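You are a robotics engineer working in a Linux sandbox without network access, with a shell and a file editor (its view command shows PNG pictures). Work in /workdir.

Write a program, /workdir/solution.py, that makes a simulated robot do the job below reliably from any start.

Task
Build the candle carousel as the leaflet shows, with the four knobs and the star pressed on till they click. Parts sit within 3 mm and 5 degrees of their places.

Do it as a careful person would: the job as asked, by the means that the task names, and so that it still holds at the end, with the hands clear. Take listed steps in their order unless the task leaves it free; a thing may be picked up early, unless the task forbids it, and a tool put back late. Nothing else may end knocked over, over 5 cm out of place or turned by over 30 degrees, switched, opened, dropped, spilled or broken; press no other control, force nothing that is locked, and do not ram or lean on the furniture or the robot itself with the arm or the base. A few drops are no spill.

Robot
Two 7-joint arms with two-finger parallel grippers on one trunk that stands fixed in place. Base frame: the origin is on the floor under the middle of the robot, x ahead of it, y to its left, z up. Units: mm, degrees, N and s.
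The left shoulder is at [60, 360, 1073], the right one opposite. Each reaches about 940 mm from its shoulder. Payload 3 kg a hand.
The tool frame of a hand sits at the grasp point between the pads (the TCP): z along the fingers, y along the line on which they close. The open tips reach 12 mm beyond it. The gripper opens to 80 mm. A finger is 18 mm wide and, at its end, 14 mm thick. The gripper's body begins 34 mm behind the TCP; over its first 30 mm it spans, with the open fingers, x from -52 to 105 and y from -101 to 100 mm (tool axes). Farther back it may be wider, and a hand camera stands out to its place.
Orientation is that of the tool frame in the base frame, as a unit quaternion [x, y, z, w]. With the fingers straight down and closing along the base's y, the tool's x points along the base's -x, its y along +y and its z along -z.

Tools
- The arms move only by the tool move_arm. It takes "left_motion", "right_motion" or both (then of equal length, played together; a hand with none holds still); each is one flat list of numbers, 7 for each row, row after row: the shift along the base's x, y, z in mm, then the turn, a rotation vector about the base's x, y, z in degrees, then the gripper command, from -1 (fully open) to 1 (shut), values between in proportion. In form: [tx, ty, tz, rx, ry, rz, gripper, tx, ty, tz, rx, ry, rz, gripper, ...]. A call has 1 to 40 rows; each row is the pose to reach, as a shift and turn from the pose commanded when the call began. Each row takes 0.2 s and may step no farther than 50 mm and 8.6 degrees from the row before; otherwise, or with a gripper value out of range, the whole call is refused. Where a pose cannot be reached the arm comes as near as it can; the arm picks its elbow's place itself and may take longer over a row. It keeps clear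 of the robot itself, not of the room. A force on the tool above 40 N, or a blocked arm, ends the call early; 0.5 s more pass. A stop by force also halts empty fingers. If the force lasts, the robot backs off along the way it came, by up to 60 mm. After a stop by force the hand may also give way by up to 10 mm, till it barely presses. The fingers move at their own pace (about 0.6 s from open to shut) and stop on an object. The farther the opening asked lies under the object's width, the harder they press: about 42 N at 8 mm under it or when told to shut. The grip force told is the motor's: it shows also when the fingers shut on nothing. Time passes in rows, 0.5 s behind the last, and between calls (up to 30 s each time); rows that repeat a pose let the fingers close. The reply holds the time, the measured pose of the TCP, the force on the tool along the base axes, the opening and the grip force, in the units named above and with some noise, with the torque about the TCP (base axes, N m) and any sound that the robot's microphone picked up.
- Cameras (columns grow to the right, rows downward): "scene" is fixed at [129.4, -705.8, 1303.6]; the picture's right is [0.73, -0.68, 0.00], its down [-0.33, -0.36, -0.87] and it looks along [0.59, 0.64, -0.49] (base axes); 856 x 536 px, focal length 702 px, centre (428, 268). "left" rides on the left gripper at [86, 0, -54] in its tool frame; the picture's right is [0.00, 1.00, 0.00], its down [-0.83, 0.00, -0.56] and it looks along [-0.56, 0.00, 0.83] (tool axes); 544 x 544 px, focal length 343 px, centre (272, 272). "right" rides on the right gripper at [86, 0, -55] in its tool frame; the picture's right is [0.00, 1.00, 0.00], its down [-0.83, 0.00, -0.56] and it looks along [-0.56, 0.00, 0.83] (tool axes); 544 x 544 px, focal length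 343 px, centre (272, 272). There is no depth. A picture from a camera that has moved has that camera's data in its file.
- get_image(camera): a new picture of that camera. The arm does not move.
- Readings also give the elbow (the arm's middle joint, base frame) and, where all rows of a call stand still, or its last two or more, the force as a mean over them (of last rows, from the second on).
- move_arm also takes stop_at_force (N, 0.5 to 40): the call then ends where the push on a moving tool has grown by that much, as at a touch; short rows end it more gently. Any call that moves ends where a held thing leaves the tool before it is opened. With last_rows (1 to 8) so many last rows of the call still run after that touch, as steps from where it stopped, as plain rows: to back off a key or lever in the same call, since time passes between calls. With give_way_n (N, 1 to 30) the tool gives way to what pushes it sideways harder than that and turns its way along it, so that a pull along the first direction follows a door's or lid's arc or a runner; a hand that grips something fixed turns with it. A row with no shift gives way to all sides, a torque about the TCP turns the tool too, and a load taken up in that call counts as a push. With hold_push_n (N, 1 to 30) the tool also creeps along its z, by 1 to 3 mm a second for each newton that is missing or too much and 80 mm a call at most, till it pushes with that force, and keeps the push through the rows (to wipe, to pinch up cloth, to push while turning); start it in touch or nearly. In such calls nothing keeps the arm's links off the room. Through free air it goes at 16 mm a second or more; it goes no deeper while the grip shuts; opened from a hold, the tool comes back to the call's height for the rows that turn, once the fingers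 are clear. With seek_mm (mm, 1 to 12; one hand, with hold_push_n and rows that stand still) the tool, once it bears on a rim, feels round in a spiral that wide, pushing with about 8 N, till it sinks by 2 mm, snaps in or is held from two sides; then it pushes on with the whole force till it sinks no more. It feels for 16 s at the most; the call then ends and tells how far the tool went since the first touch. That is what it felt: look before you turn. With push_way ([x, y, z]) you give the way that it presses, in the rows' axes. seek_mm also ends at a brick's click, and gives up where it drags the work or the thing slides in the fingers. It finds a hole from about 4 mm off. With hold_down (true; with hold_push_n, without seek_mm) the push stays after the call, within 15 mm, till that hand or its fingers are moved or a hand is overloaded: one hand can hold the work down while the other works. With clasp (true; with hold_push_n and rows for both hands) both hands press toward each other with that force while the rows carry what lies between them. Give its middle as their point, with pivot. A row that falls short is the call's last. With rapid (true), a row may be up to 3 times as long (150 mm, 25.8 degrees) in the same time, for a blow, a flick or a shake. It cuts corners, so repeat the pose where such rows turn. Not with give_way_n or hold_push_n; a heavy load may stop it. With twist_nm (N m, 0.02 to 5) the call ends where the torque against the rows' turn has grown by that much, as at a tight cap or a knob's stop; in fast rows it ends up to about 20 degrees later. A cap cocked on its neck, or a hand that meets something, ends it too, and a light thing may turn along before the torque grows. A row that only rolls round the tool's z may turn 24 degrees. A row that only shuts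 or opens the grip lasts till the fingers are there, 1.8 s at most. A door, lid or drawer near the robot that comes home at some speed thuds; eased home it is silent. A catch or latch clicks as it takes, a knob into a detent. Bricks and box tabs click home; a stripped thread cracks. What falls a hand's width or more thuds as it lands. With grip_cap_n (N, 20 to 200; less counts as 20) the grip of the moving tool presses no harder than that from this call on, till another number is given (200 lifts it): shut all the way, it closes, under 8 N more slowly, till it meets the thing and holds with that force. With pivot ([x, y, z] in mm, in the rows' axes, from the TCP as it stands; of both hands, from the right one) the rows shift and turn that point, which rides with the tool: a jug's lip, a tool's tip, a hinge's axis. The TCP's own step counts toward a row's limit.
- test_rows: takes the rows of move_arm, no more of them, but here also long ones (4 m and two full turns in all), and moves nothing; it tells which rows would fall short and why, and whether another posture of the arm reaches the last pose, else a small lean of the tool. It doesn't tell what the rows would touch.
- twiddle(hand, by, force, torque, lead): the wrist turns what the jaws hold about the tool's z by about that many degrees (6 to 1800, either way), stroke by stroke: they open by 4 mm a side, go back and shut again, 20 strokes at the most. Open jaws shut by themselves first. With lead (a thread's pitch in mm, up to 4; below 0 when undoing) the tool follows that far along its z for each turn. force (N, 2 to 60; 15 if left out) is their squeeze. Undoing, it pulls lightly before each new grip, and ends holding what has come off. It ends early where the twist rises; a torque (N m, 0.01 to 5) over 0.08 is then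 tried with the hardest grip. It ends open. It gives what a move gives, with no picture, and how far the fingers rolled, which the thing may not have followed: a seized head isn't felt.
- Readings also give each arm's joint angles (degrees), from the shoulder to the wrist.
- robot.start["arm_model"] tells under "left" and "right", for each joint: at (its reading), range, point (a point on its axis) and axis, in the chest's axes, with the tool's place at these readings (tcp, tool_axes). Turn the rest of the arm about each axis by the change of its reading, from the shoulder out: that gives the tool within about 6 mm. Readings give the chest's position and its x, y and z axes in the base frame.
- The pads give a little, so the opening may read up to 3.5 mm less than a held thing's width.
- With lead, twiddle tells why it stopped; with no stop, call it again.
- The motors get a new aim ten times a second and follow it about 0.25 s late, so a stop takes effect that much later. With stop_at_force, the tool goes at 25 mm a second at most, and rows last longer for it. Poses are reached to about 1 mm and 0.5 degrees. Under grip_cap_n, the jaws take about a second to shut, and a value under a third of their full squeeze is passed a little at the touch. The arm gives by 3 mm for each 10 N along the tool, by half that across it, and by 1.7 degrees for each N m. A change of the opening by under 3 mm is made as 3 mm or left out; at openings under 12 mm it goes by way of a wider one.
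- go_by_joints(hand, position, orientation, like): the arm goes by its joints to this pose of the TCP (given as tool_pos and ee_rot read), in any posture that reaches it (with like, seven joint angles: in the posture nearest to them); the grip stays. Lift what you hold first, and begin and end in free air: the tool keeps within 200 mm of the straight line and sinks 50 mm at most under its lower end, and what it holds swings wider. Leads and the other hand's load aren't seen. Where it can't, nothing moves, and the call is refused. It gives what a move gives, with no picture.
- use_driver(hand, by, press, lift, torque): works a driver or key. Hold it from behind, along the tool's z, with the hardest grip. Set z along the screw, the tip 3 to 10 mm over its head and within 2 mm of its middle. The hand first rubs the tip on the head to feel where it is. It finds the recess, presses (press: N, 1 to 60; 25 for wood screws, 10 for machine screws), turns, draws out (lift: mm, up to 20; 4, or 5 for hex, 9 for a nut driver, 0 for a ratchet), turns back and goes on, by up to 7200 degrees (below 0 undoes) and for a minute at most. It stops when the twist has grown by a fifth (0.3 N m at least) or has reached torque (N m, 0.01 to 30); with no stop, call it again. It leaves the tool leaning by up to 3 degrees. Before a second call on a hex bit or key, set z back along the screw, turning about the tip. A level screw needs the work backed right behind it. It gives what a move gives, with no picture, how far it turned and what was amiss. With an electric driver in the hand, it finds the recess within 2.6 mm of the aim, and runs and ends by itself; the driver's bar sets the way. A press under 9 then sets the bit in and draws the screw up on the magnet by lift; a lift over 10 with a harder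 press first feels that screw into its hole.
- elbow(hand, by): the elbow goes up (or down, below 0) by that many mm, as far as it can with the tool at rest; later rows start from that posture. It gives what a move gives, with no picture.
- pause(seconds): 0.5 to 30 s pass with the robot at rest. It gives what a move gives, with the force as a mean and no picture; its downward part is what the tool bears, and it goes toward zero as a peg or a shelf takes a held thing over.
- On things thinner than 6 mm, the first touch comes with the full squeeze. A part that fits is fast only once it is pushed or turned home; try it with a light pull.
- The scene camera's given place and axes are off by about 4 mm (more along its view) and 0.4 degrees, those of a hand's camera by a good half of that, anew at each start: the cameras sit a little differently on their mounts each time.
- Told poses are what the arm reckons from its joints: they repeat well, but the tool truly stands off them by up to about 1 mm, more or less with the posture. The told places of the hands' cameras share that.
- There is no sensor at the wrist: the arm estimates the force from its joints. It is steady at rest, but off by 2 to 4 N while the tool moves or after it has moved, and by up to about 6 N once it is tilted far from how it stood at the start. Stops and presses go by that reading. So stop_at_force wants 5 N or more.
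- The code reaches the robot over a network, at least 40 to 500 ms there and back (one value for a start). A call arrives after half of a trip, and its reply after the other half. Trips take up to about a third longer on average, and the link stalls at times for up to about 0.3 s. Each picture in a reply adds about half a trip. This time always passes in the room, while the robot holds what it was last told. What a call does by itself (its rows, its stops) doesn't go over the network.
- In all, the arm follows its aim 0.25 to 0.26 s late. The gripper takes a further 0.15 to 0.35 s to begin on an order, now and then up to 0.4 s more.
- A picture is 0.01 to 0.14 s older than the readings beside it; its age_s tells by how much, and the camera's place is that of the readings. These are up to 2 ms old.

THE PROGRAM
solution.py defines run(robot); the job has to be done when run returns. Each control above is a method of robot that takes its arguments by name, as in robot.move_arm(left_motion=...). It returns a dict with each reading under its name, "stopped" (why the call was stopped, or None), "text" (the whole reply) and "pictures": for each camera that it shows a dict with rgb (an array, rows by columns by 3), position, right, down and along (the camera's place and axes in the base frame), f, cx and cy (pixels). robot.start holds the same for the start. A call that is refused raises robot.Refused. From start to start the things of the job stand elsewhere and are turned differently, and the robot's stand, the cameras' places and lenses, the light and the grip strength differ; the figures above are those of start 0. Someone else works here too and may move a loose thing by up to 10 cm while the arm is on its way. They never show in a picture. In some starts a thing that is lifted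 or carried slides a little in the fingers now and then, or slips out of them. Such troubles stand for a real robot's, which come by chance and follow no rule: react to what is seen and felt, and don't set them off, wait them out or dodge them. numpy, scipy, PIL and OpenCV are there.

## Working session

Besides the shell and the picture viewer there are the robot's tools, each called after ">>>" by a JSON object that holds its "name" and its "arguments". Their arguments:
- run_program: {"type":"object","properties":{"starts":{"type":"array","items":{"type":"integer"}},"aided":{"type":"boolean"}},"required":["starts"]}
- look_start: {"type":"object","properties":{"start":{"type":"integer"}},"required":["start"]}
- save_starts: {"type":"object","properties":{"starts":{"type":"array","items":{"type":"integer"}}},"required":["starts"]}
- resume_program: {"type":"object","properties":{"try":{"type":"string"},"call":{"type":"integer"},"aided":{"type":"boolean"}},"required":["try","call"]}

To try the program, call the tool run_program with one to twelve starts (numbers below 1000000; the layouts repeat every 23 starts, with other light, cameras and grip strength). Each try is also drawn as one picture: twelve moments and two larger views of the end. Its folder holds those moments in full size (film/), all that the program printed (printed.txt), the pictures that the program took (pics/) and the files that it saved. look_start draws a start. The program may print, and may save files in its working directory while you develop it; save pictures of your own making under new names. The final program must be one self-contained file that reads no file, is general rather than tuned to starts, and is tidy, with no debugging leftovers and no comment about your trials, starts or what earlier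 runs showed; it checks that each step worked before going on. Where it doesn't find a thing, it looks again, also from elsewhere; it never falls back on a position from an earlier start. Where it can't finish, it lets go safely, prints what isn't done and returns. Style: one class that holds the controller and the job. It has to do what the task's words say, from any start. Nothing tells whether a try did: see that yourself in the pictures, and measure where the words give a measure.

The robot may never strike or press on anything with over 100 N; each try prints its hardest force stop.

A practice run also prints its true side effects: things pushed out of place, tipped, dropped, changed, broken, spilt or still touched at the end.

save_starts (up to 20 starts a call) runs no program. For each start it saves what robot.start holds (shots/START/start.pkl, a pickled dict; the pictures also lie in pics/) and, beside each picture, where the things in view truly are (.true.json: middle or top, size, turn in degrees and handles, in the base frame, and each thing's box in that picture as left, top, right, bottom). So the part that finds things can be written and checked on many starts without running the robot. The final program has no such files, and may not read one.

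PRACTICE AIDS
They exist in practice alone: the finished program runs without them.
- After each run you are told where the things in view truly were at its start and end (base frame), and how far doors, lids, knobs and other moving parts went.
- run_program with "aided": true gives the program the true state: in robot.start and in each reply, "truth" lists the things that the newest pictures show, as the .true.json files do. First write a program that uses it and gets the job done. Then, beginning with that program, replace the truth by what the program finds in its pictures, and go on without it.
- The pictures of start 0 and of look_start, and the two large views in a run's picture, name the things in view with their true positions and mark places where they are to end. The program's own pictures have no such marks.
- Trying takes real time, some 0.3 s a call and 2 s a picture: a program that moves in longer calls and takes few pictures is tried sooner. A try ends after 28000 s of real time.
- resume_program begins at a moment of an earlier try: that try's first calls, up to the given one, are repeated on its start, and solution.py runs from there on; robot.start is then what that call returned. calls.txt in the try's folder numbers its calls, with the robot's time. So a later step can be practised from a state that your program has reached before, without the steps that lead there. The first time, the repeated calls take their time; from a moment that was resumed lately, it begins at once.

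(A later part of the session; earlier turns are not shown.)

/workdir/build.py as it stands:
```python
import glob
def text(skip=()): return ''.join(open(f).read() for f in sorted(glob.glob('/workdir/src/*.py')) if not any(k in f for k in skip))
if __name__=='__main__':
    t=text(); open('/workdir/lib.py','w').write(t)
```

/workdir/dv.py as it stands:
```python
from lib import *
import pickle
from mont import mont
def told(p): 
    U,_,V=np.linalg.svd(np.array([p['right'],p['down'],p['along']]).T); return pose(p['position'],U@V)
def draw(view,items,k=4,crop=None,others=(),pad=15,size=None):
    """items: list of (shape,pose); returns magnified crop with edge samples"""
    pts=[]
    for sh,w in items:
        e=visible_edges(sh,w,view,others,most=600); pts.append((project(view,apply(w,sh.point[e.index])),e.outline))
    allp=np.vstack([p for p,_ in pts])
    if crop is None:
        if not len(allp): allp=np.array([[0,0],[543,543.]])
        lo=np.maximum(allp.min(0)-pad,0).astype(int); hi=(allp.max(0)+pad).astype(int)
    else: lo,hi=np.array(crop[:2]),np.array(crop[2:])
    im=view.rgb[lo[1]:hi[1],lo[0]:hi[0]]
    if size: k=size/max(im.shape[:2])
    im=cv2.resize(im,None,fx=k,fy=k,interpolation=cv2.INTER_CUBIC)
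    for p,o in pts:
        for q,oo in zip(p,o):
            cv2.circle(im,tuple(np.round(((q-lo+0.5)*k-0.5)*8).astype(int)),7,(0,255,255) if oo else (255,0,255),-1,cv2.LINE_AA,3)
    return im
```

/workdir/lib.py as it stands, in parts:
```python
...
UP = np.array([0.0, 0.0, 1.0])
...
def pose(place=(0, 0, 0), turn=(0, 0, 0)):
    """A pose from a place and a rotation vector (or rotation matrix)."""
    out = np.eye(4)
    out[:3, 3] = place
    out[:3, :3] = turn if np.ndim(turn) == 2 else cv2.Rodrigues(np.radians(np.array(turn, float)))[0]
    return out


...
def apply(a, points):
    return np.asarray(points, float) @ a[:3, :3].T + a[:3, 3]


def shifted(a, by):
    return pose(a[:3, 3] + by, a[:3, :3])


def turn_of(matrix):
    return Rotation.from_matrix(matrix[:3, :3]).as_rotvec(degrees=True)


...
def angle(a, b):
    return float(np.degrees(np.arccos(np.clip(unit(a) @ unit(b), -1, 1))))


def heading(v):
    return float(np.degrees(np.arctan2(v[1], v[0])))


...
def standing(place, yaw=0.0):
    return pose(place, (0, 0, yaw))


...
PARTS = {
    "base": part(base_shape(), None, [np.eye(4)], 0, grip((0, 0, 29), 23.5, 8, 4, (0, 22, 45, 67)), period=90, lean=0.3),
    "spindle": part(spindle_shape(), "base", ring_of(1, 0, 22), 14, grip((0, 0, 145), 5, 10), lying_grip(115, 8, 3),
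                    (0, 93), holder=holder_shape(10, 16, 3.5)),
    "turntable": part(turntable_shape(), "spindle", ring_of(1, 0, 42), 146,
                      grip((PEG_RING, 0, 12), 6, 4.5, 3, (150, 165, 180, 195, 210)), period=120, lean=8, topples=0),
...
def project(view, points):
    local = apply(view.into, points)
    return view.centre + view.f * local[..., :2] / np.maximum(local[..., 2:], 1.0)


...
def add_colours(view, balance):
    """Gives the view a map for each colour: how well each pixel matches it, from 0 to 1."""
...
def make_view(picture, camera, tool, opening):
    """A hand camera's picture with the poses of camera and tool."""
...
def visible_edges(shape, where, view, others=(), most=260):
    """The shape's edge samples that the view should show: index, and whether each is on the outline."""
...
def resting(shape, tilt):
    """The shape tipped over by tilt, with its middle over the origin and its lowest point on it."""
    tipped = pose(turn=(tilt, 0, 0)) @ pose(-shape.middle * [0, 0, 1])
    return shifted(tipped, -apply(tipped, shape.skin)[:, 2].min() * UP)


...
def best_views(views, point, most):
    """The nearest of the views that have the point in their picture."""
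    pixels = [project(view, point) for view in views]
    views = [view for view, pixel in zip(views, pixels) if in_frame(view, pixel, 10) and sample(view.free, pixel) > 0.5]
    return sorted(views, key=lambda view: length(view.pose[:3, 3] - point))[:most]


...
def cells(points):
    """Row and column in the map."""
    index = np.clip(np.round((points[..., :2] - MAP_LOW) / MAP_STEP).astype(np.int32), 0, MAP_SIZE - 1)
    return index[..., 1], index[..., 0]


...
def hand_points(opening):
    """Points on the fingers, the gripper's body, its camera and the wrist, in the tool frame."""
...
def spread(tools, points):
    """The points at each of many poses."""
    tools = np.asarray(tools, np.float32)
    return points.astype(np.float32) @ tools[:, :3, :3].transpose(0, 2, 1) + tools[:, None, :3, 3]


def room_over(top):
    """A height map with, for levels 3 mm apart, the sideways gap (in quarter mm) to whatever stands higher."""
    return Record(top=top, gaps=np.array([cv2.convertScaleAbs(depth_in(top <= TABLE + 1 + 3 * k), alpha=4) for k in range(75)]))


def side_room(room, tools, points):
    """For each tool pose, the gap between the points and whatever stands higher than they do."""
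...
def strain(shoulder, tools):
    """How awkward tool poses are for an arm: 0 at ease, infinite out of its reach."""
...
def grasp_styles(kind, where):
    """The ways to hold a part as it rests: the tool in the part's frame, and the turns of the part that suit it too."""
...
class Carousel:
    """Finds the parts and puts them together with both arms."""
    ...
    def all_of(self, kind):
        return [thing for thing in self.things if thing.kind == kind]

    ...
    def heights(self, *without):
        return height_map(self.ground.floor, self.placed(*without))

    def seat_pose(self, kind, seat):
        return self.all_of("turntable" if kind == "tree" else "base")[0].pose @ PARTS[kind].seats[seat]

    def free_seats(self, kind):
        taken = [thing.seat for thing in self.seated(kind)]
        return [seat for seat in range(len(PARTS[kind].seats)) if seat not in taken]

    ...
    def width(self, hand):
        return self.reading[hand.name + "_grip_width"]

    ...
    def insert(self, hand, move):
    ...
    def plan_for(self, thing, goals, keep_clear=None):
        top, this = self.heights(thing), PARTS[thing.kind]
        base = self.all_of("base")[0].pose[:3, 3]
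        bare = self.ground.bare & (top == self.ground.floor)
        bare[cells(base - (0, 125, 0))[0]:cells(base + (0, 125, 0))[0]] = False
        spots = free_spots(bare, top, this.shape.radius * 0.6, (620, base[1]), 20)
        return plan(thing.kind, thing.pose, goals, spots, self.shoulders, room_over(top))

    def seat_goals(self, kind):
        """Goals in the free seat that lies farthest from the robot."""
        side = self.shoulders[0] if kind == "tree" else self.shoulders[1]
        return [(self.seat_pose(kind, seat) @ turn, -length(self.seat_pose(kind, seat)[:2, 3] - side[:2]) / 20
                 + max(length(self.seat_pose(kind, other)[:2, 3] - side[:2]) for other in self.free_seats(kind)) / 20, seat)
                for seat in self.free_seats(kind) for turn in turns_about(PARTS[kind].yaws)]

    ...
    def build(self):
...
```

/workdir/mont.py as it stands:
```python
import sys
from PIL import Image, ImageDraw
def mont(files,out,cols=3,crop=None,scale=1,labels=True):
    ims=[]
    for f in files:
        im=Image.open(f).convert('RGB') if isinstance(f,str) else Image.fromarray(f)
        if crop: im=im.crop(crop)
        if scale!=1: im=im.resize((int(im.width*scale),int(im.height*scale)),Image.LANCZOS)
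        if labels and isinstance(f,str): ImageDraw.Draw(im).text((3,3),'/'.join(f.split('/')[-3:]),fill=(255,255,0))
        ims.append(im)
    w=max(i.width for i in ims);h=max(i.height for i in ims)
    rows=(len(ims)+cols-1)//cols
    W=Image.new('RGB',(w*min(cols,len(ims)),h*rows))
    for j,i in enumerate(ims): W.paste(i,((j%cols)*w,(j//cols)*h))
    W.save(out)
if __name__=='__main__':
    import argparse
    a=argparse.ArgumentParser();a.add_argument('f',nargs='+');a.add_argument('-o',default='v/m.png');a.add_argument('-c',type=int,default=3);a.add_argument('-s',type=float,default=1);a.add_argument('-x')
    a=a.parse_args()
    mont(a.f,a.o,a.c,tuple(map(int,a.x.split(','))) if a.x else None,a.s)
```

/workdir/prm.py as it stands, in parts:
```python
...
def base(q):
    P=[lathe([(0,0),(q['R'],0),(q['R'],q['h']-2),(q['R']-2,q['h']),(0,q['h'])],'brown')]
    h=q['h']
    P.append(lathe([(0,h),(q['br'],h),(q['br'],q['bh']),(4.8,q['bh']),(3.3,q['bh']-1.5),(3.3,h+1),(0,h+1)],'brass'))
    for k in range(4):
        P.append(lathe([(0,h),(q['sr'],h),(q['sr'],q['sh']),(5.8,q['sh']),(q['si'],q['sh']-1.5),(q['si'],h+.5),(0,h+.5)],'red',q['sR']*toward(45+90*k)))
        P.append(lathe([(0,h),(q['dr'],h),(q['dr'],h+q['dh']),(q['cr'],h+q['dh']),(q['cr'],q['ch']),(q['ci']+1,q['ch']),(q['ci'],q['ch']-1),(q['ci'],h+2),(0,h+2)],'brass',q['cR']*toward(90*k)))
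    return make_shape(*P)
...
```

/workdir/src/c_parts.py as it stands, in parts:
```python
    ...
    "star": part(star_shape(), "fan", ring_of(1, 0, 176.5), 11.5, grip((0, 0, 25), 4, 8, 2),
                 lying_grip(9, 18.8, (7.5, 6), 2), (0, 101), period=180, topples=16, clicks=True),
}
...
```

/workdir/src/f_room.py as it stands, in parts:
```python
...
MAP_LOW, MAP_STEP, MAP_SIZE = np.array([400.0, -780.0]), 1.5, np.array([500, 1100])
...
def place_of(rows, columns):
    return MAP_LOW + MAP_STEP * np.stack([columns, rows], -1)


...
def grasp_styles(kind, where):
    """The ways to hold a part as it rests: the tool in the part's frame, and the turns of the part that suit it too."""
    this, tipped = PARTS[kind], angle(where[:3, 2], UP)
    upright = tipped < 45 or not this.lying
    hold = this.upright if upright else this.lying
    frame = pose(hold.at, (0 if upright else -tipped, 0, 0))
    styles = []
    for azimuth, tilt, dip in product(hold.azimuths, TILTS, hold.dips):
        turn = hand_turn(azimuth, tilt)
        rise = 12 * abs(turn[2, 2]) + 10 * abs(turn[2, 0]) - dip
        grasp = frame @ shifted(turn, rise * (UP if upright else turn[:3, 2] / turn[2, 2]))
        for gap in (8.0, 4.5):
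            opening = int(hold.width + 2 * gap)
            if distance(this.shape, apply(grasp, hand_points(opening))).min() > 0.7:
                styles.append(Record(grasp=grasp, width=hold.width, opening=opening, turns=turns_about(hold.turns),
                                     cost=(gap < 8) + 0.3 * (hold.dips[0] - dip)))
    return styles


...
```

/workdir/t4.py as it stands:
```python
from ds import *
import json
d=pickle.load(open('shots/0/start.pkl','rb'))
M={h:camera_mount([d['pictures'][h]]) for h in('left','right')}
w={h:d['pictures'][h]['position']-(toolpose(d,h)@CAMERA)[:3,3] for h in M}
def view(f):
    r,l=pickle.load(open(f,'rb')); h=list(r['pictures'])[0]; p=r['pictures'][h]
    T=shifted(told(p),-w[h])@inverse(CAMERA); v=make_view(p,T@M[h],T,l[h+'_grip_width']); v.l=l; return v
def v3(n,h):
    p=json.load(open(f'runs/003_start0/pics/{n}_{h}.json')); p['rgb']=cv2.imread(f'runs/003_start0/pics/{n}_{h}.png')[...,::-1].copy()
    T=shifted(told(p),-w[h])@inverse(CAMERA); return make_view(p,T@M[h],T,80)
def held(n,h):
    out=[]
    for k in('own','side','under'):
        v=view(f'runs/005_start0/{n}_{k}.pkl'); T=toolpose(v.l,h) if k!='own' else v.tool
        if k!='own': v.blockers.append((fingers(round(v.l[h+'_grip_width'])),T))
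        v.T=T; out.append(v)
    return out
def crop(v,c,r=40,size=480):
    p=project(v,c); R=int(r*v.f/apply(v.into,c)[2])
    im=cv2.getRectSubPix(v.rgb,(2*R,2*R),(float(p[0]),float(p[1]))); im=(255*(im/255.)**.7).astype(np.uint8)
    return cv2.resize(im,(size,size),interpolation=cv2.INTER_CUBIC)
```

```bash
cd /workdir; cat > harness.py <<'EOF'
"""dev wrapper: logs calls, fits and views of lib.Carousel"""
import os
os.environ['OMP_NUM_THREADS']='1'; os.environ['OPENBLAS_NUM_THREADS']='1'
import sys, pickle, time, traceback, shutil, importlib.util
import numpy as np, cv2
cv2.setNumThreads(1)
def load():
    shutil.copy('/workdir/lib.py','lib_used.py')
    sp=importlib.util.spec_from_file_location('lib','lib_used.py'); m=importlib.util.module_from_spec(sp); sys.modules['lib']=m; sp.loader.exec_module(m); return m
def ps(L,p): return '(%.1f %.1f %.1f | t%.1f az%.0f yaw%.1f)'%(*p[:3,3],L.angle(p[:3,2],L.UP),L.heading(p[:3,2]),L.heading(p[:3,0]))
class Spy:
    def __init__(s,robot,log,L): s.r=robot; s.start=robot.start; s.Refused=robot.Refused; s.log=log; s.n=0; s.truth=None; s.L=L
    def __getattr__(s,name):
        f=getattr(s.r,name)
        def call(**kw):
            s.n+=1
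            try: r=f(**kw)
            except s.r.Refused as e: s.log('  #%d REFUSED %s %s'%(s.n,name,e)); raise
            if name=='get_image': s.truth=r.get('truth'); return r
            h='left' if 'left_motion' in kw or kw.get('hand')=='left' else 'right'
            if h+'_tool_pos' not in r: s.log('  #%d %s %s'%(s.n,name,r['text'])); return r
            std=('tool_pos','ee_rot','_force','torque','width','angles','elbow',"z of",'position','axes','mean force')
            ex={k:v for k,v in r.items() if not k.endswith(std) and k not in('stopped','text','time_s','truth','pictures')}
            m=kw.get(h+'_motion',[0]*7); o={k:v for k,v in kw.items() if not k.endswith('_motion')}
            s.log('  #%d %.0fs %s n%d d(%.1f %.1f %.1f)%s -> %s F%s w%.1f j%s %s %s'%(s.n,r['time_s'],h[0],len(m)//7,*m[-7:-4],o or '',r[h+'_tool_pos'],r[h+'_force'],r[h+'_grip_width'],[round(a) for a in r[h+'_joint angles']],r['stopped'] or '',ex or ''))
            return r
        return call
def make(robot):
    L=load(); out=open('log.txt','w'); t0=time.time(); stack=[]
    def log(t): out.write(t+'\n'); out.flush()
    spy=Spy(robot,log,L); C=L.Carousel; dump=open('views.pkl','wb'); count=[0]
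    def short(a):
        if isinstance(a,np.ndarray): return ps(L,a) if a.shape==(4,4) else str(np.round(a,1))
        if hasattr(a,'name'): return a.name
        if hasattr(a,'kind'): return a.kind+ps(L,a.pose)
        if hasattr(a,'style'): return 'move[%.1f arm%d seat%s open%d pick%s put%s]'%(a.cost,a.arm,a.seat,a.style.opening,ps(L,a.start@a.style.grasp),ps(L,a.goal@a.style.grasp))
        if hasattr(a,'cost'): return 'nomove'
        if isinstance(a,(str,int,float,bool,np.bool_)) or a is None: return str(a)
        return '.'
    def wrap(name):
        f=getattr(C,name)
        def g(self,*a,**k):
            log('%s> %s %s  [%.0f]'%(' '*len(stack),name,' '.join(map(short,a)),time.time()-t0)); stack.append(name)
            try: r=f(self,*a,**k)
            except Exception as e: log('!! %s: %r'%(name,e)); raise
            finally: stack.pop()
            if name=='take_stock':
                for t in self.things: log('   stock %s seat %s'%(short(t),t.seat))
                pickle.dump(('stock',[(t.kind,t.pose,t.seat) for t in self.things],self.ground),dump)
            elif name=='inspect': log('   = '+short(a[0]))
            elif r is not None and not hasattr(r,'name') and short(r)!='.': log('%s< %s %s'%(' '*len(stack),name,short(r)))
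            return r
        setattr(C,name,g)
    for n in ('take_stock','inspect','measure_held','measure_seat','sits','pick','set_down','insert','press','plan_for','advance','draw_base_near','recover','let_go','look_at','clear_way','tap_home'):
        if hasattr(C,n): wrap(n)
    fit=L.fit
    def fit2(shape,start,views,*a,**k):
        r=fit(shape,start,views,*a,**k)
        if sys._getframe(1).f_code.co_name in('measure_held','measure_seat','sits','<genexpr>') and stack and stack[-1] in('measure_held','measure_seat','sits'):
            log('     fit share %.2f seen %.0f d%s r%s doubt%s'%(r.share,r.seen,np.round(r.pose[:3,3]-start[:3,3],1),np.round(L.turn_of(r.pose[:3,:3]@start[:3,:3].T),1),np.round(r.doubt,1)))
        return r
    L.fit=fit2
    vo=C.view_of; seen=set()
    def view_of(self,hand,pic):
        v=vo(self,hand,pic)
        if hand.balance:
            pickle.dump(('view',dict(i=count[0],call=spy.n,hand=hand.name,png=cv2.imencode('.png',v.rgb)[1],pic={k:x for k,x in pic.items() if k!='rgb'},pose=v.pose,tool=v.tool,w=self.width(hand),balance=hand.balance,stack=list(stack),truth=spy.truth,
                things=[(t.kind,t.pose,t.seat) for t in self.things],held=hand.held and (hand.held.kind,hand.held.pose))),dump); dump.flush()
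            if 'take_stock' not in stack:
                log('    view %d %s'%(count[0],ps(L,v.tool)))
            count[0]+=1
        return v
    C.view_of=view_of
    c=C(spy); c.log=log
    return L,c
def run(robot):
    L,c=make(robot)
    try: c.build()
    except Exception: c.log(traceback.format_exc()); print(traceback.format_exc()[-600:])
EOF
cat > solution.py <<'EOF'
import sys; sys.path.insert(0,'/workdir')
from harness import run
EOF
```

```text
(no output)
```

>>> {"name": "run_program", "arguments": {"starts": [2], "aided": true}}

```text
start 2: the program ran to its end; ended at 81 s after 31 calls; force stops 0; side effects: none; picture: runs/007_start2/film.png
truly, at the start (base frame, mm): carousel base middle [713.0, 48.0, 758.0], turned -95.0 degrees; steel spindle middle [825.0, 235.0, 833.0], turned -90.0 degrees; white turntable middle [583.0, 438.0, 763.0], turned -49.0 degrees; fir tree middle [679.0, 218.0, 775.0], turned 125.0 degrees; fir tree middle [617.0, 201.0, 775.0], turned 109.0 degrees; fir tree middle [660.0, 331.0, 775.0], turned 149.0 degrees; turned pillar middle [855.0, -110.0, 814.0], turned -90.0 degrees; turned pillar middle [855.0, -165.0, 814.0], turned -90.0 degrees; turned pillar middle [795.0, -110.0, 814.0], turned -90.0 degrees; turned pillar middle [795.0, -165.0, 814.0], turned -90.0 degrees; red cross brace middle [905.0, -305.0, 754.0], turned -138.0 degrees; little red candle middle [700.0, -120.0, 778.0], turned -90.0 degrees; little red candle middle [700.0, -186.0, 778.0], turned -90.0 degrees; little red candle middle [700.0, -252.0, 778.0], turned -90.0 degrees; little red candle middle [700.0, -318.0, 778.0], turned -90.0 degrees; fan wheel middle [818.0, 429.0, 759.0], turned -125.0 degrees
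truly, at the end (base frame, mm): carousel base middle [713.0, 48.0, 758.0], turned -95.0 degrees; white turntable middle [583.0, 438.0, 763.0], turned -49.0 degrees; fir tree middle [679.0, 218.0, 775.0], turned 125.0 degrees; fir tree middle [617.0, 201.0, 775.0], turned 109.0 degrees; fir tree middle [660.0, 331.0, 775.0], turned 149.0 degrees; turned pillar middle [855.0, -110.0, 814.0], turned -90.0 degrees; turned pillar middle [855.0, -165.0, 814.0], turned -90.0 degrees; turned pillar middle [795.0, -110.0, 814.0], turned -90.0 degrees; turned pillar middle [795.0, -165.0, 814.0], turned -90.0 degrees; red cross brace middle [905.0, -305.0, 754.0], turned -138.0 degrees; little red candle middle [700.0, -120.0, 778.0], turned -90.0 degrees; little red candle middle [700.0, -186.0, 778.0], turned -90.0 degrees; little red candle middle [700.0, -252.0, 778.0], turned -90.0 degrees; little red candle middle [700.0, -318.0, 778.0], turned -90.0 degrees; fan wheel middle [818.0, 429.0, 759.0], turned -125.0 degrees; pillar knob middle [752.0, -118.0, 758.0], turned -167.0 degrees
/workdir/runs/007_start2/lib_used.py:737: RuntimeWarning: overflow encountered in multiply
  return cv2.distanceTransform(mask.astype(np.uint8), cv2.DIST_L2, 5) * MAP_STEP
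ld
    self.draw_base_near()
    ~~~~~~~~~~~~~~~~~~~^^
  File "/workdir/harness.py", line 44, in g
    try: r=f(self,*a,**k)
           ~^^^^^^^^^^^^^
  File "/workdir/runs/007_start2/lib_used.py", line 1364, in draw_base_near
    hand = self.pick(base, move)
  File "/workdir/harness.py", line 44, in g
    try: r=f(self,*a,**k)
           ~^^^^^^^^^^^^^
  File "/workdir/runs/007_start2/lib_used.py", line 1249, in pick
    hand, grasp = self.hands[move.arm], move.start @ move.style.grasp
                             ^^^^^^^^
AttributeError: 'types.SimpleNamespace' object has no attribute 'arm'
```

```bash
cd /workdir; cut -c1-220 runs/007_start2/log.txt | head -80; wc -l lib.py
```

```text
> recover   [0]
> take_stock   [0]
  #1 4s r n16 d(-97.7 -287.5 -42.5) -> [449.9, -450.0, 1050.5] F[0.6, -0.9, -0.3] w80.0 j[2, -25, -14, 147, -7, 58, -7]  
  #2 8s l n15 d(-8.9 280.8 -81.7) -> [569.8, 490.5, 990.0] F[-0.6, -0.3, -1.1] w80.0 j[-4, 2, -10, 129, 0, 49, -15]  
  #4 11s l n11 d(150.2 -0.5 0.0) -> [720.3, 489.3, 989.5] F[0.2, 1.1, -1.0] w80.0 j[-6, 26, -7, 95, 4, 59, -28]  
  #6 14s l n12 d(-0.3 -199.3 0.5) -> [719.7, 290.0, 990.1] F[0.2, 1.3, 0.2] w80.0 j[10, 24, -4, 97, 2, 59, 5]  
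  #8 17s l n10 d(-149.7 0.0 -0.1) -> [570.5, 289.9, 989.7] F[0.5, 2.2, -1.3] w80.0 j[11, 0, -3, 131, 0, 49, 8]  
  #10 20s l n12 d(-0.5 -199.9 0.3) -> [569.5, 90.2, 990.5] F[-1.0, 1.9, -0.5] w80.0 j[22, 10, 6, 119, -1, 51, 38]  
  #12 23s l n11 d(150.5 -0.2 -0.5) -> [720.2, 90.5, 990.4] F[-1.1, 0.3, 0.3] w80.0 j[18, 34, 5, 82, -3, 64, 24]  
  #14 28s l n21 d(-270.2 359.5 59.6) -> [449.8, 449.9, 1049.5] F[-1.1, 0.5, -0.9] w80.0 j[0, -25, -12, 147, -6, 58, -8]  
  #15 31s r n10 d(120.0 19.4 -59.6) -> [569.8, -429.8, 990.4] F[0.3, -1.8, -1.2] w80.0 j[5, 0, -13, 131, 0, 49, -8]  
  #17 34s r n11 d(150.2 -0.2 -0.4) -> [720.5, -430.7, 989.9] F[0.2, -2.1, -1.0] w80.0 j[3, 25, -10, 97, 5, 59, -24]  
  #19 37s r n12 d(-0.5 200.7 0.1) -> [719.6, -229.8, 990.2] F[0.3, -0.6, -0.3] w80.0 j[17, 26, -7, 95, 3, 60, 9]  
  #21 40s r n10 d(-149.6 -0.2 -0.2) -> [570.1, -229.8, 990.2] F[1.7, -1.2, -1.2] w80.0 j[20, 2, -6, 129, 0, 49, 14]  
  #23 43s r n12 d(-0.1 199.8 -0.2) -> [570.1, -30.3, 989.7] F[1.5, -1.0, -1.3] w80.0 j[33, 15, 0, 111, 0, 54, 43]  
  #25 46s r n10 d(149.9 0.3 0.3) -> [719.5, -29.9, 989.9] F[0.5, -0.1, 0.1] w80.0 j[27, 39, 0, 73, 0, 68, 26]  
   stock base(712.5 48.5 740.7 | t1.0 az7 yaw84.6) seat 0
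   stock turntable(584.9 437.9 751.9 | t13.2 az166 yaw-18.7) seat None
   stock fan(816.5 429.2 750.8 | t0.8 az57 yaw19.0) seat None
   stock brace(903.8 -304.1 746.6 | t5.6 az-1 yaw41.6) seat None
   stock spindle(824.4 235.5 753.2 | t0.3 az-178 yaw0.0) seat None
   stock pillar(854.3 -164.3 751.3 | t0.2 az-169 yaw-0.0) seat None
   stock pillar(794.8 -108.9 751.0 | t0.5 az-158 yaw-0.0) seat None
   stock pillar(854.1 -109.0 751.1 | t0.2 az-40 yaw0.0) seat None
   stock pillar(795.9 -163.6 745.5 | t1.4 az-163 yaw-0.0) seat None
   stock candle(699.7 -251.2 749.9 | t0.8 az-170 yaw-0.0) seat None
   stock candle(699.4 -119.2 749.2 | t0.3 az166 yaw0.0) seat None
   stock candle(699.7 -317.4 748.9 | t0.5 az165 yaw0.0) seat None
   stock candle(699.6 -185.1 749.0 | t0.7 az-171 yaw-0.0) seat None
   stock tree(617.0 201.1 748.4 | t1.5 az169 yaw0.0) seat None
   stock tree(678.5 218.1 748.7 | t0.8 az163 yaw0.0) seat None
   stock tree(659.4 330.8 748.5 | t1.1 az130 yaw0.0) seat None
   stock star(769.2 241.8 759.4 | t101.1 az122 yaw-146.1) seat None
   stock knob(749.7 -115.5 764.3 | t146.2 az-40 yaw50.9) seat None
   stock knob(668.3 -258.0 764.2 | t152.0 az63 yaw154.0) seat None
   stock knob(619.5 -120.1 764.6 | t162.4 az103 yaw-156.8) seat None
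   stock knob(832.2 376.8 762.5 | t119.8 az-166 yaw-68.3) seat None
> draw_base_near   [67]
 > inspect base(712.5 48.5 740.7 | t1.0 az7 yaw84.6)  [67]
  > look_at [712.8  48.6 758.7]  [67]
  #27 72s r n22 d(-269.5 -420.1 60.1) -> [450.3, -449.9, 1049.9] F[0.4, -0.4, -0.9] w80.0 j[7, -26, -19, 147, -9, 58, -5]  
  #28 77s l n23 d(263.0 -401.1 -225.7) -> [713.2, 48.5, 824.0] F[-1.3, 0.0, -1.2] w80.0 j[20, 49, 7, 83, -7, 49, -61]  
    view 12 (713.0 48.4 824.0 | t179.8 az-41 yaw89.9)
  #30 81s l n16 d(-0.4 0.1 -0.3) -> [712.6, 48.4, 823.5] F[-1.1, 1.6, -1.3] w80.0 j[31, 49, -6, 82, 6, 49, 7]  
    view 13 (712.5 47.8 823.8 | t179.9 az20 yaw164.7)
   = base(712.8 48.3 739.8 | t0.1 az86 yaw84.7)
 > pick base(712.8 48.3 739.8 | t0.1 az86 yaw84.7) nomove  [93]
!! pick: AttributeError("'types.SimpleNamespace' object has no attribute 'arm'")
!! draw_base_near: AttributeError("'types.SimpleNamespace' object has no attribute 'arm'")
Traceback (most recent call last):
  File "/workdir/harness.py", line 78, in run
    try: c.build()
         ~~~~~~~^^
  File "/workdir/runs/007_start2/lib_used.py", line 1391, in build
    self.draw_base_near()
    ~~~~~~~~~~~~~~~~~~~^^
  File "/workdir/harness.py", line 44, in g
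    try: r=f(self,*a,**k)
           ~^^^^^^^^^^^^^
  File "/workdir/runs/007_start2/lib_used.py", line 1364, in draw_base_near
    hand = self.pick(base, move)
  File "/workdir/harness.py", line 44, in g
    try: r=f(self,*a,**k)
           ~^^^^^^^^^^^^^
  File "/workdir/runs/007_start2/lib_used.py", line 1249, in pick
    hand, grasp = self.hands[move.arm], move.start @ move.style.grasp
                             ^^^^^^^^
AttributeError: 'types.SimpleNamespace' object has no attribute 'arm'

1403 lib.py
```

```bash
cd /workdir; cat > ana.py <<'EOF'
import os
os.environ['OMP_NUM_THREADS']='1'; os.environ['OPENBLAS_NUM_THREADS']='1'
from dv import *
import lib, time, sys, glob
from harness import ps as _ps
def ps(p): return _ps(lib,p)
NAMES={'carousel base':'base','steel spindle':'spindle','white turntable':'turntable','fir tree':'tree','turned pillar':'pillar','red cross brace':'brace','little red candle':'candle','fan wheel':'fan','pillar knob':'knob'}
def records(run):
    f=open(f'/workdir/runs/{run}/views.pkl','rb'); out=[]
    while True:
        try: out.append(pickle.load(f))
        except Exception: return out
def mk(d):
    p=dict(d['pic'],rgb=cv2.imdecode(d['png'],1)); v=make_view(p,d['pose'],d['tool'],d['w']); add_colours(v,d['balance']); v.d=d; return v
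def load(run):
    R=records(run); return Record(raw=[r[1] for r in R if r[0]=='view'],stocks=[r[1:] for r in R if r[0]=='stock'])
def offline(things,ground):
    c=Carousel.__new__(Carousel); c.shoulders=[np.array([60,360,1073.]),np.array([60,-360,1073.])]
    c.things=[Record(kind=k,pose=p.copy(),seat=s) for k,p,s in things]; c.ground=ground; c.doubted=[]
    c.holders=[(PARTS[t.kind].holder,pose(t.pose[:3,3])) for t in c.things if PARTS[t.kind].holder and t.seat is None]
    return c
def showmap(top,extra=None):
    im=cv2.applyColorMap((np.clip((top-735)/200,0,1)**.5*255).astype(np.uint8),cv2.COLORMAP_TURBO)
    if extra is not None: im[~extra]//=2
    return im[120:1000,50:480].transpose(1,0,2)[::-1,::-1,::-1].copy()
def overlay(d,size=544):
    v=mk(d); items=[(PARTS[k].shape,p) for k,p,s in d['things']]
    if d['held']: items.append((PARTS[d['held'][0]].shape,d['tool']@d['held'][1]))
    im=v.rgb.copy()
    for i,(sh,w) in enumerate(items):
        e=visible_edges(sh,w,v,items[:i]+items[i+1:],most=300)
        for q in project(v,apply(w,sh.point[e.index])): im[int(round(q[1])),int(round(q[0]))]=(0,255,255)
    return im
EOF
cat > t20.py <<'EOF'
from ana import *
D=load('007_start2'); c=offline(*D.stocks[0]); base=c.things[0]
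top=c.heights(base); room=room_over(top)
st=grasp_styles('base',base.pose); print(len(st))
print(c.ground.table.any(), top[cells(base.pose[:3,3])])
mont([showmap(c.heights(),c.ground.table),showmap(c.ground.floor,c.ground.bare)],'v/m.png',1)
for k in PARTS:
    for tl in PARTS[k].tilts:
        st=grasp_styles(k,resting(PARTS[k].shape,tl)); print(k,tl,len(st),sorted({round(angle((resting(PARTS[k].shape,tl)@s.grasp)[:3,2],-UP)*np.sign(-(resting(PARTS[k].shape,tl)@s.grasp)[2,0])) for s in st}))
EOF
python t20.py
```

```text
66
True 740.0
base 0 66 [-45, -32, -20, -10, 0, 10, 18, 25, 30, 34]
spindle 0 20 [-45, -32, -20, -10, 0, 10, 18, 25, 30, 34]
spindle 93 34 [-45, -32, -20, -10, 0, 10, 18, 25, 30, 34]
turntable 0 100 [-45, -32, -20, -10, 0, 10, 18, 25, 30, 34]
tree 0 20 [-45, -32, -20, -10, 0, 10, 18, 25, 30, 34]
tree 92 120 [-45, -32, -20, -10, 0, 10, 18, 25, 30, 34]
candle 0 20 [-45, -32, -20, -10, 0, 10, 18, 25, 30, 34]
candle 90 40 [-45, -32, -20, -10, 0, 10, 18, 25, 30, 34]
pillar 0 20 [-45, -32, -20, -10, 0, 10, 18, 25, 30, 34]
pillar 90 34 [-45, -32, -20, -10, 0, 10, 18, 25, 30, 34]
brace 0 72 [-45, -32, -20, -10, 0, 10, 18, 25, 30, 34]
knob 0 20 [-45, -32, -20, -10, 0, 10, 18, 25, 30, 34]
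knob 90 80 [-45, -32, -20, -10, 0, 10, 18, 25, 30, 34]
knob 135 80 [-45, -32, -20, -10, 0, 10, 18, 25, 30, 34]
knob 180 80 [-45, -32, -20, -10, 0, 10, 18, 25, 30, 34]
fan 0 40 [-45, -32, -20, -10, 0, 10, 18, 25, 30, 34]
star 0 20 [-45, -32, -20, -10, 0, 10, 18, 25, 30, 34]
star 101 80 [-45, -32, -20, -10, 0, 10, 18, 25, 30, 34]/workdir/lib.py:737: RuntimeWarning: overflow encountered in multiply
  return cv2.distanceTransform(mask.astype(np.uint8), cv2.DIST_L2, 5) * MAP_STEP
```

View /workdir/v/m.png

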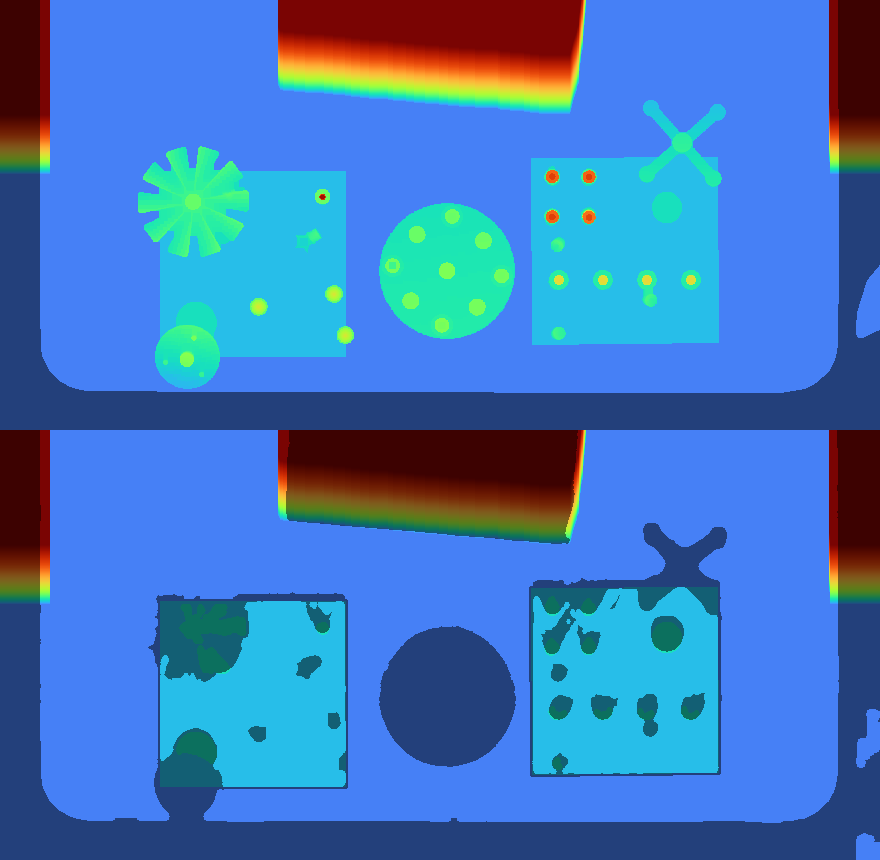

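```bash
cd /workdir; python - <<'EOF'
f='/workdir/src/f_room.py'
t=open(f).read()
t=t.replace("return cv2.distanceTransform(mask.astype(np.uint8), cv2.DIST_L2, 5) * MAP_STEP","return np.minimum(cv2.distanceTransform(mask.astype(np.uint8), cv2.DIST_L2, 5), 200) * MAP_STEP")
open(f,'w').write(t)
EOF
python build.py
cat > t21.py <<'EOF'
from ana import *
def tl(T): return '%d/%d'%(round(angle(T[:3,2],-UP)*np.sign(-T[2,0]+1e-6)),round(heading(-T[:3,0])))
def dry(c,pull=True):
    base=c.things[0]
    rows,_=cells(base.pose[:3,3]+np.outer(np.arange(-60,61,20),(0,1,0)))
    front=place_of(rows,c.ground.table[rows].argmax(1))[:,0].max()
    p=base.pose[0,3]-max(front+108,640); print('base',base.pose[:2,3].round(),'pull',round(p))
    if pull and p>0: base.pose=shifted(base.pose,(-p,0,0))
    for kind in list(PARTS)[1:]:
        out=''; t=time.time()
        for n in range(12):
            if not c.free_seats(kind): break
            loose=[x for x in c.all_of(kind) if x.seat is None]
            if not loose: out+=' MISSING'; break
            ms=[c.plan_for(x,c.seat_goals(kind)) for x in loose]; i=int(np.argmin([m.cost for m in ms])); m=ms[i]; x=loose[i]
            if m.cost==np.inf: out+=' NOWAY '+ps(x.pose); x.seat=c.free_seats(kind)[0]; x.pose=c.seat_pose(kind,x.seat); continue
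            out+=' [%.1f %s %s>%s%s]'%(m.cost,'LR'[m.arm],tl(m.start@m.style.grasp),tl(m.goal@m.style.grasp),'' if m.seat is not None else ' via(%d,%d,t%d)'%(*m.goal[:2,3],angle(m.goal[:3,2],UP)))
            x.pose,x.seat=m.goal,m.seat
            if m.seat is None and m.goal[2,2]>0.7: x.pose=standing((*m.goal[:2,3],c.ground.floor[cells(m.goal[:3,3])]),heading(m.goal[:3,0]))
        print(' ',kind,'%.0fs'%(time.time()-t),out,flush=True)
if __name__=='__main__':
    for r in sys.argv[1:]:
        D=load(r); c=offline(*D.stocks[0])
        for t in c.all_of('knob'): t.pose=standing((*apply(t.pose,PARTS['knob'].shape.middle)[:2],748))
        dry(c)
EOF
python t21.py 007_start2
```

```text
base [713.  49.] pull 73
  spindle 0s  [0.1 L 10/-60>9/-20]
  turntable 1s  [2.0 L 41/-88>33/-50]
  tree 2s  [2.7 R 35/46>33/54] [3.1 L 35/-45>35/-155] [1.6 L 35/1>33/-50]
  candle 5s  [0.5 L 10/-30>9/-35] [0.1 R 10/45>9/55] [0.0 R 1/15>-1/55] [0.0 R 1/0>-1/40]
  pillar 4s  [0.2 R 10/60>10/84] [0.0 R 1/15>-1/85] [0.4 R 18/30>17/10] [0.7 R 25/15>24/24]
  brace 0s  [2.2 R 26/39>29/39]
  knob 14s  [0.1 R 10/15>10/69] [0.2 R -10/0>-10/85] [0.3 R 0/45>-1/85] NOWAY (823.8 374.8 748.0 | t0.0 az0 yaw0.0)
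  fan 0s  [0.0 L -1/-17>-1/-65]
  star 1s  NOWAY (769.2 241.8 759.4 | t101.1 az122 yaw-146.1)/workdir/lib.py:846: RuntimeWarning: divide by zero encountered in divide
  level = x + x[..., 2:] / (1 - z[..., 2:]) * (z - UP)
/workdir/lib.py:846: RuntimeWarning: invalid value encountered in multiply
  level = x + x[..., 2:] / (1 - z[..., 2:]) * (z - UP)
```

```bash
cd /workdir; cat > t22.py <<'EOF'
from ana import *
D=load('007_start2'); c=offline(*D.stocks[0]); s=c.all_of('star')[0]
room=room_over(c.heights(s))
for st in grasp_styles('star',s.pose):
    T=s.pose@st.turns@st.grasp
    t=angle(T[0][:3,2],-UP)
    if t>28 and st.opening>30: 
        lo=spread(T,hand_points(st.opening))[...,2].min(1)
        print(round(t),ps(T[0]),np.round(strain(c.shoulders[0],T),1),side_room(room,T,hand_points(st.opening)),lo.round(1))
print(apply(s.pose,PARTS['star'].shape.skin)[:,2].min())
V=[mk(d) for d in D.raw[:12]]
from t4 import crop
m=apply(s.pose,PARTS['star'].shape.middle)
ims=[draw(v,[(PARTS['star'].shape,s.pose)],size=300) for v in best_views(V,m,4)]
ims+=[crop(v,np.array([825,-140,760.]),60,300) for v in best_views(V,np.array([825,-140,760.]),4)]
mont(ims,'v/m.png',4)
EOF
python t22.py
```

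```text
45 (768.0 242.0 765.7 | t134.6 az116 yaw131.7) [inf inf] [-0. -0.] [746.  600.6]
45 (768.7 240.6 767.2 | t134.6 az116 yaw131.7) [inf inf] [-0. -0.] [747.5 599.8]
33 (766.3 244.6 765.6 | t147.2 az111 yaw128.8) [2.7 inf] [-0. -0.] [746.  556.3]
33 (766.7 243.7 767.1 | t147.2 az111 yaw128.8) [2.8 inf] [-0. -0.] [747.5 555.2]
31 (761.0 252.5 765.5 | t149.0 az-43 yaw119.3) [0.6 inf] [-0. -0.] [746. 488.]
31 (760.4 253.1 767.0 | t149.0 az-43 yaw119.3) [0.6 inf] [-0. -0.] [747.5 486.3]
35 (760.5 253.2 765.7 | t145.1 az-45 yaw118.6) [0.7 inf] [-0. -0.] [746.  487.4]
35 (759.8 253.9 767.1 | t145.1 az-45 yaw118.6) [0.7 inf] [-0. -0.] [747.5 485.6]
46 (759.1 255.4 765.7 | t134.4 az-48 yaw-64.0) [inf inf] [-0. -0.] [746. 491.]
46 (758.0 256.5 767.2 | t134.4 az-48 yaw-64.0) [inf inf] [-0. -0.] [747.5 489. ]
33 (760.8 252.8 765.6 | t147.0 az-44 yaw-61.0) [inf inf] [-0. -0.] [746.  487.6]
33 (760.1 253.5 767.1 | t147.0 az-44 yaw-61.0) [inf inf] [-0. -0.] [747.5 485.9]
31 (766.1 244.9 765.5 | t149.2 az110 yaw-51.6) [inf inf] [-0. -0.] [746.  550.4]
31 (766.4 244.1 767.0 | t149.2 az110 yaw-51.6) [inf inf] [-0. -0.] [747.5 549.3]
35 (766.6 244.2 765.7 | t145.3 az112 yaw-50.8) [inf inf] [-0. -0.] [746.  562.4]
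35 (767.0 243.2 767.2 | t145.3 az112 yaw-50.8) [inf inf] [-0. -0.] [747.5 561.4]
749.2655497221674
```

View /workdir/v/m.png

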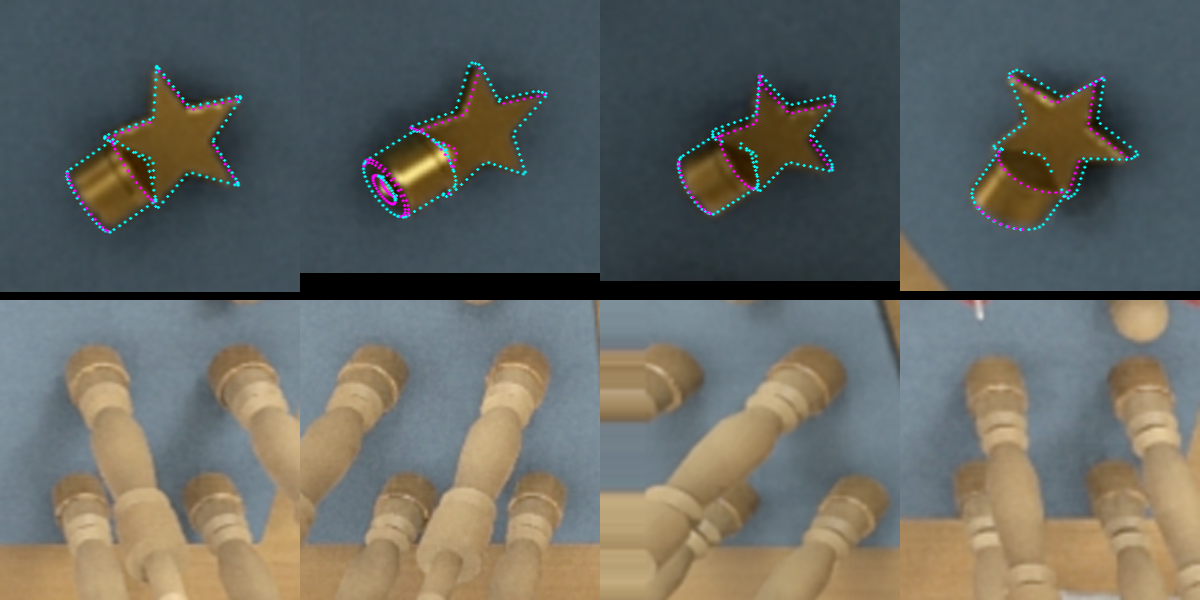

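```bash
cd /workdir; cat > ed.py <<'EOF'
def sub(f,a,b):
    f='/workdir/src/'+f; t=open(f).read(); assert t.count(a)==1,(f,t.count(a),a); open(f,'w').write(t.replace(a,b))
def block(f,first,nxt,new):
    """replace from text `first` up to (not including) text `nxt` (None: end of file)"""
    f='/workdir/src/'+f; t=open(f).read(); assert t.count(first)==1,(t.count(first),first); i=t.index(first); j=t.index(nxt,i+1) if nxt else len(t); open(f,'w').write(t[:i]+new+t[j:])
EOF
python - <<'EOF'
from ed import *
sub('f_room.py',"    frame = pose(hold.at, (0 if upright else -tipped, 0, 0))\n","""    rolled = heading(where[2]) - 90 if this.period else 0
    frame = pose(hold.at) if upright else standing(hold.at, rolled) @ pose(turn=(-tipped, 0, 0))
""")
sub('c_parts.py',"(7.5, 6), 2)","(7.5, 6), 1)")
sub('f_room.py',"x[..., 2:] / (1 - z[..., 2:])","x[..., 2:] / (1.001 - z[..., 2:])")
EOF
python build.py; python t21.py 007_start2 | tail -2
```

```text
  fan 0s  [0.0 L -1/-17>-1/-65]
  star 2s  [8.2 L 34/-58>-51/-40 via(612,305,t15)] [0.1 L 0/45>-1/-65]
```

>>> {"name": "run_program", "arguments": {"starts": [2], "aided": true}}

```text
start 2: the program ran to its end; ended at 1207 s after 491 calls; force stops 0; side effects: none; picture: runs/008_start2/film.png
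truly, at the start (base frame, mm): carousel base middle [713.0, 48.0, 758.0], turned -95.0 degrees; steel spindle middle [825.0, 235.0, 833.0], turned -90.0 degrees; white turntable middle [583.0, 438.0, 763.0], turned -49.0 degrees; fir tree middle [679.0, 218.0, 775.0], turned 125.0 degrees; fir tree middle [617.0, 201.0, 775.0], turned 109.0 degrees; fir tree middle [660.0, 331.0, 775.0], turned 149.0 degrees; turned pillar middle [855.0, -110.0, 814.0], turned -90.0 degrees; turned pillar middle [855.0, -165.0, 814.0], turned -90.0 degrees; turned pillar middle [795.0, -110.0, 814.0], turned -90.0 degrees; turned pillar middle [795.0, -165.0, 814.0], turned -90.0 degrees; red cross brace middle [905.0, -305.0, 754.0], turned -138.0 degrees; little red candle middle [700.0, -120.0, 778.0], turned -90.0 degrees; little red candle middle [700.0, -186.0, 778.0], turned -90.0 degrees; little red candle middle [700.0, -252.0, 778.0], turned -90.0 degrees; little red candle middle [700.0, -318.0, 778.0], turned -90.0 degrees; fan wheel middle [818.0, 429.0, 759.0], turned -125.0 degrees
truly, at the end (base frame, mm): carousel base middle [712.0, -240.0, 762.0], turned -101.0 degrees; steel spindle middle [711.0, -236.0, 847.0], turned -157.0 degrees; white turntable middle [713.0, -238.0, 799.0], turned -34.0 degrees; fir tree middle [698.0, -207.0, 818.0], turned 66.0 degrees; fir tree middle [694.0, -265.0, 820.0], turned 107.0 degrees; fir tree middle [746.0, -239.0, 820.0], turned -8.0 degrees; turned pillar middle [911.0, -287.0, 814.0], turned -73.0 degrees; turned pillar middle [927.0, -341.0, 814.0], turned -73.0 degrees; turned pillar middle [853.0, -305.0, 814.0], turned -68.0 degrees; turned pillar middle [870.0, -358.0, 814.0], turned -73.0 degrees; red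 cross brace middle [1013.0, -457.0, 754.0], turned -115.0 degrees; little red candle middle [727.0, -159.0, 792.0], turned -70.0 degrees; little red candle middle [791.0, -254.0, 797.0], turned 4.0 degrees; little red candle middle [950.0, 118.0, 747.0], turned 16.0 degrees; little red candle middle [697.0, -320.0, 800.0], turned -89.0 degrees; fan wheel middle [818.0, 429.0, 759.0], turned -125.0 degrees
Hitch: the candle is not in its seat
Hitch: the base is not where it was
Hitch: the right arm did not reach its pose
Hitch: there is no way to take the candle
Hitch: there is no way to take the candle
Hitch: there is no way to take the candle
Hitch: there is no way to take the candle
Hitch: the right arm did not reach its pose
Not done: candle, pillar, brace, knob, fan, star
```

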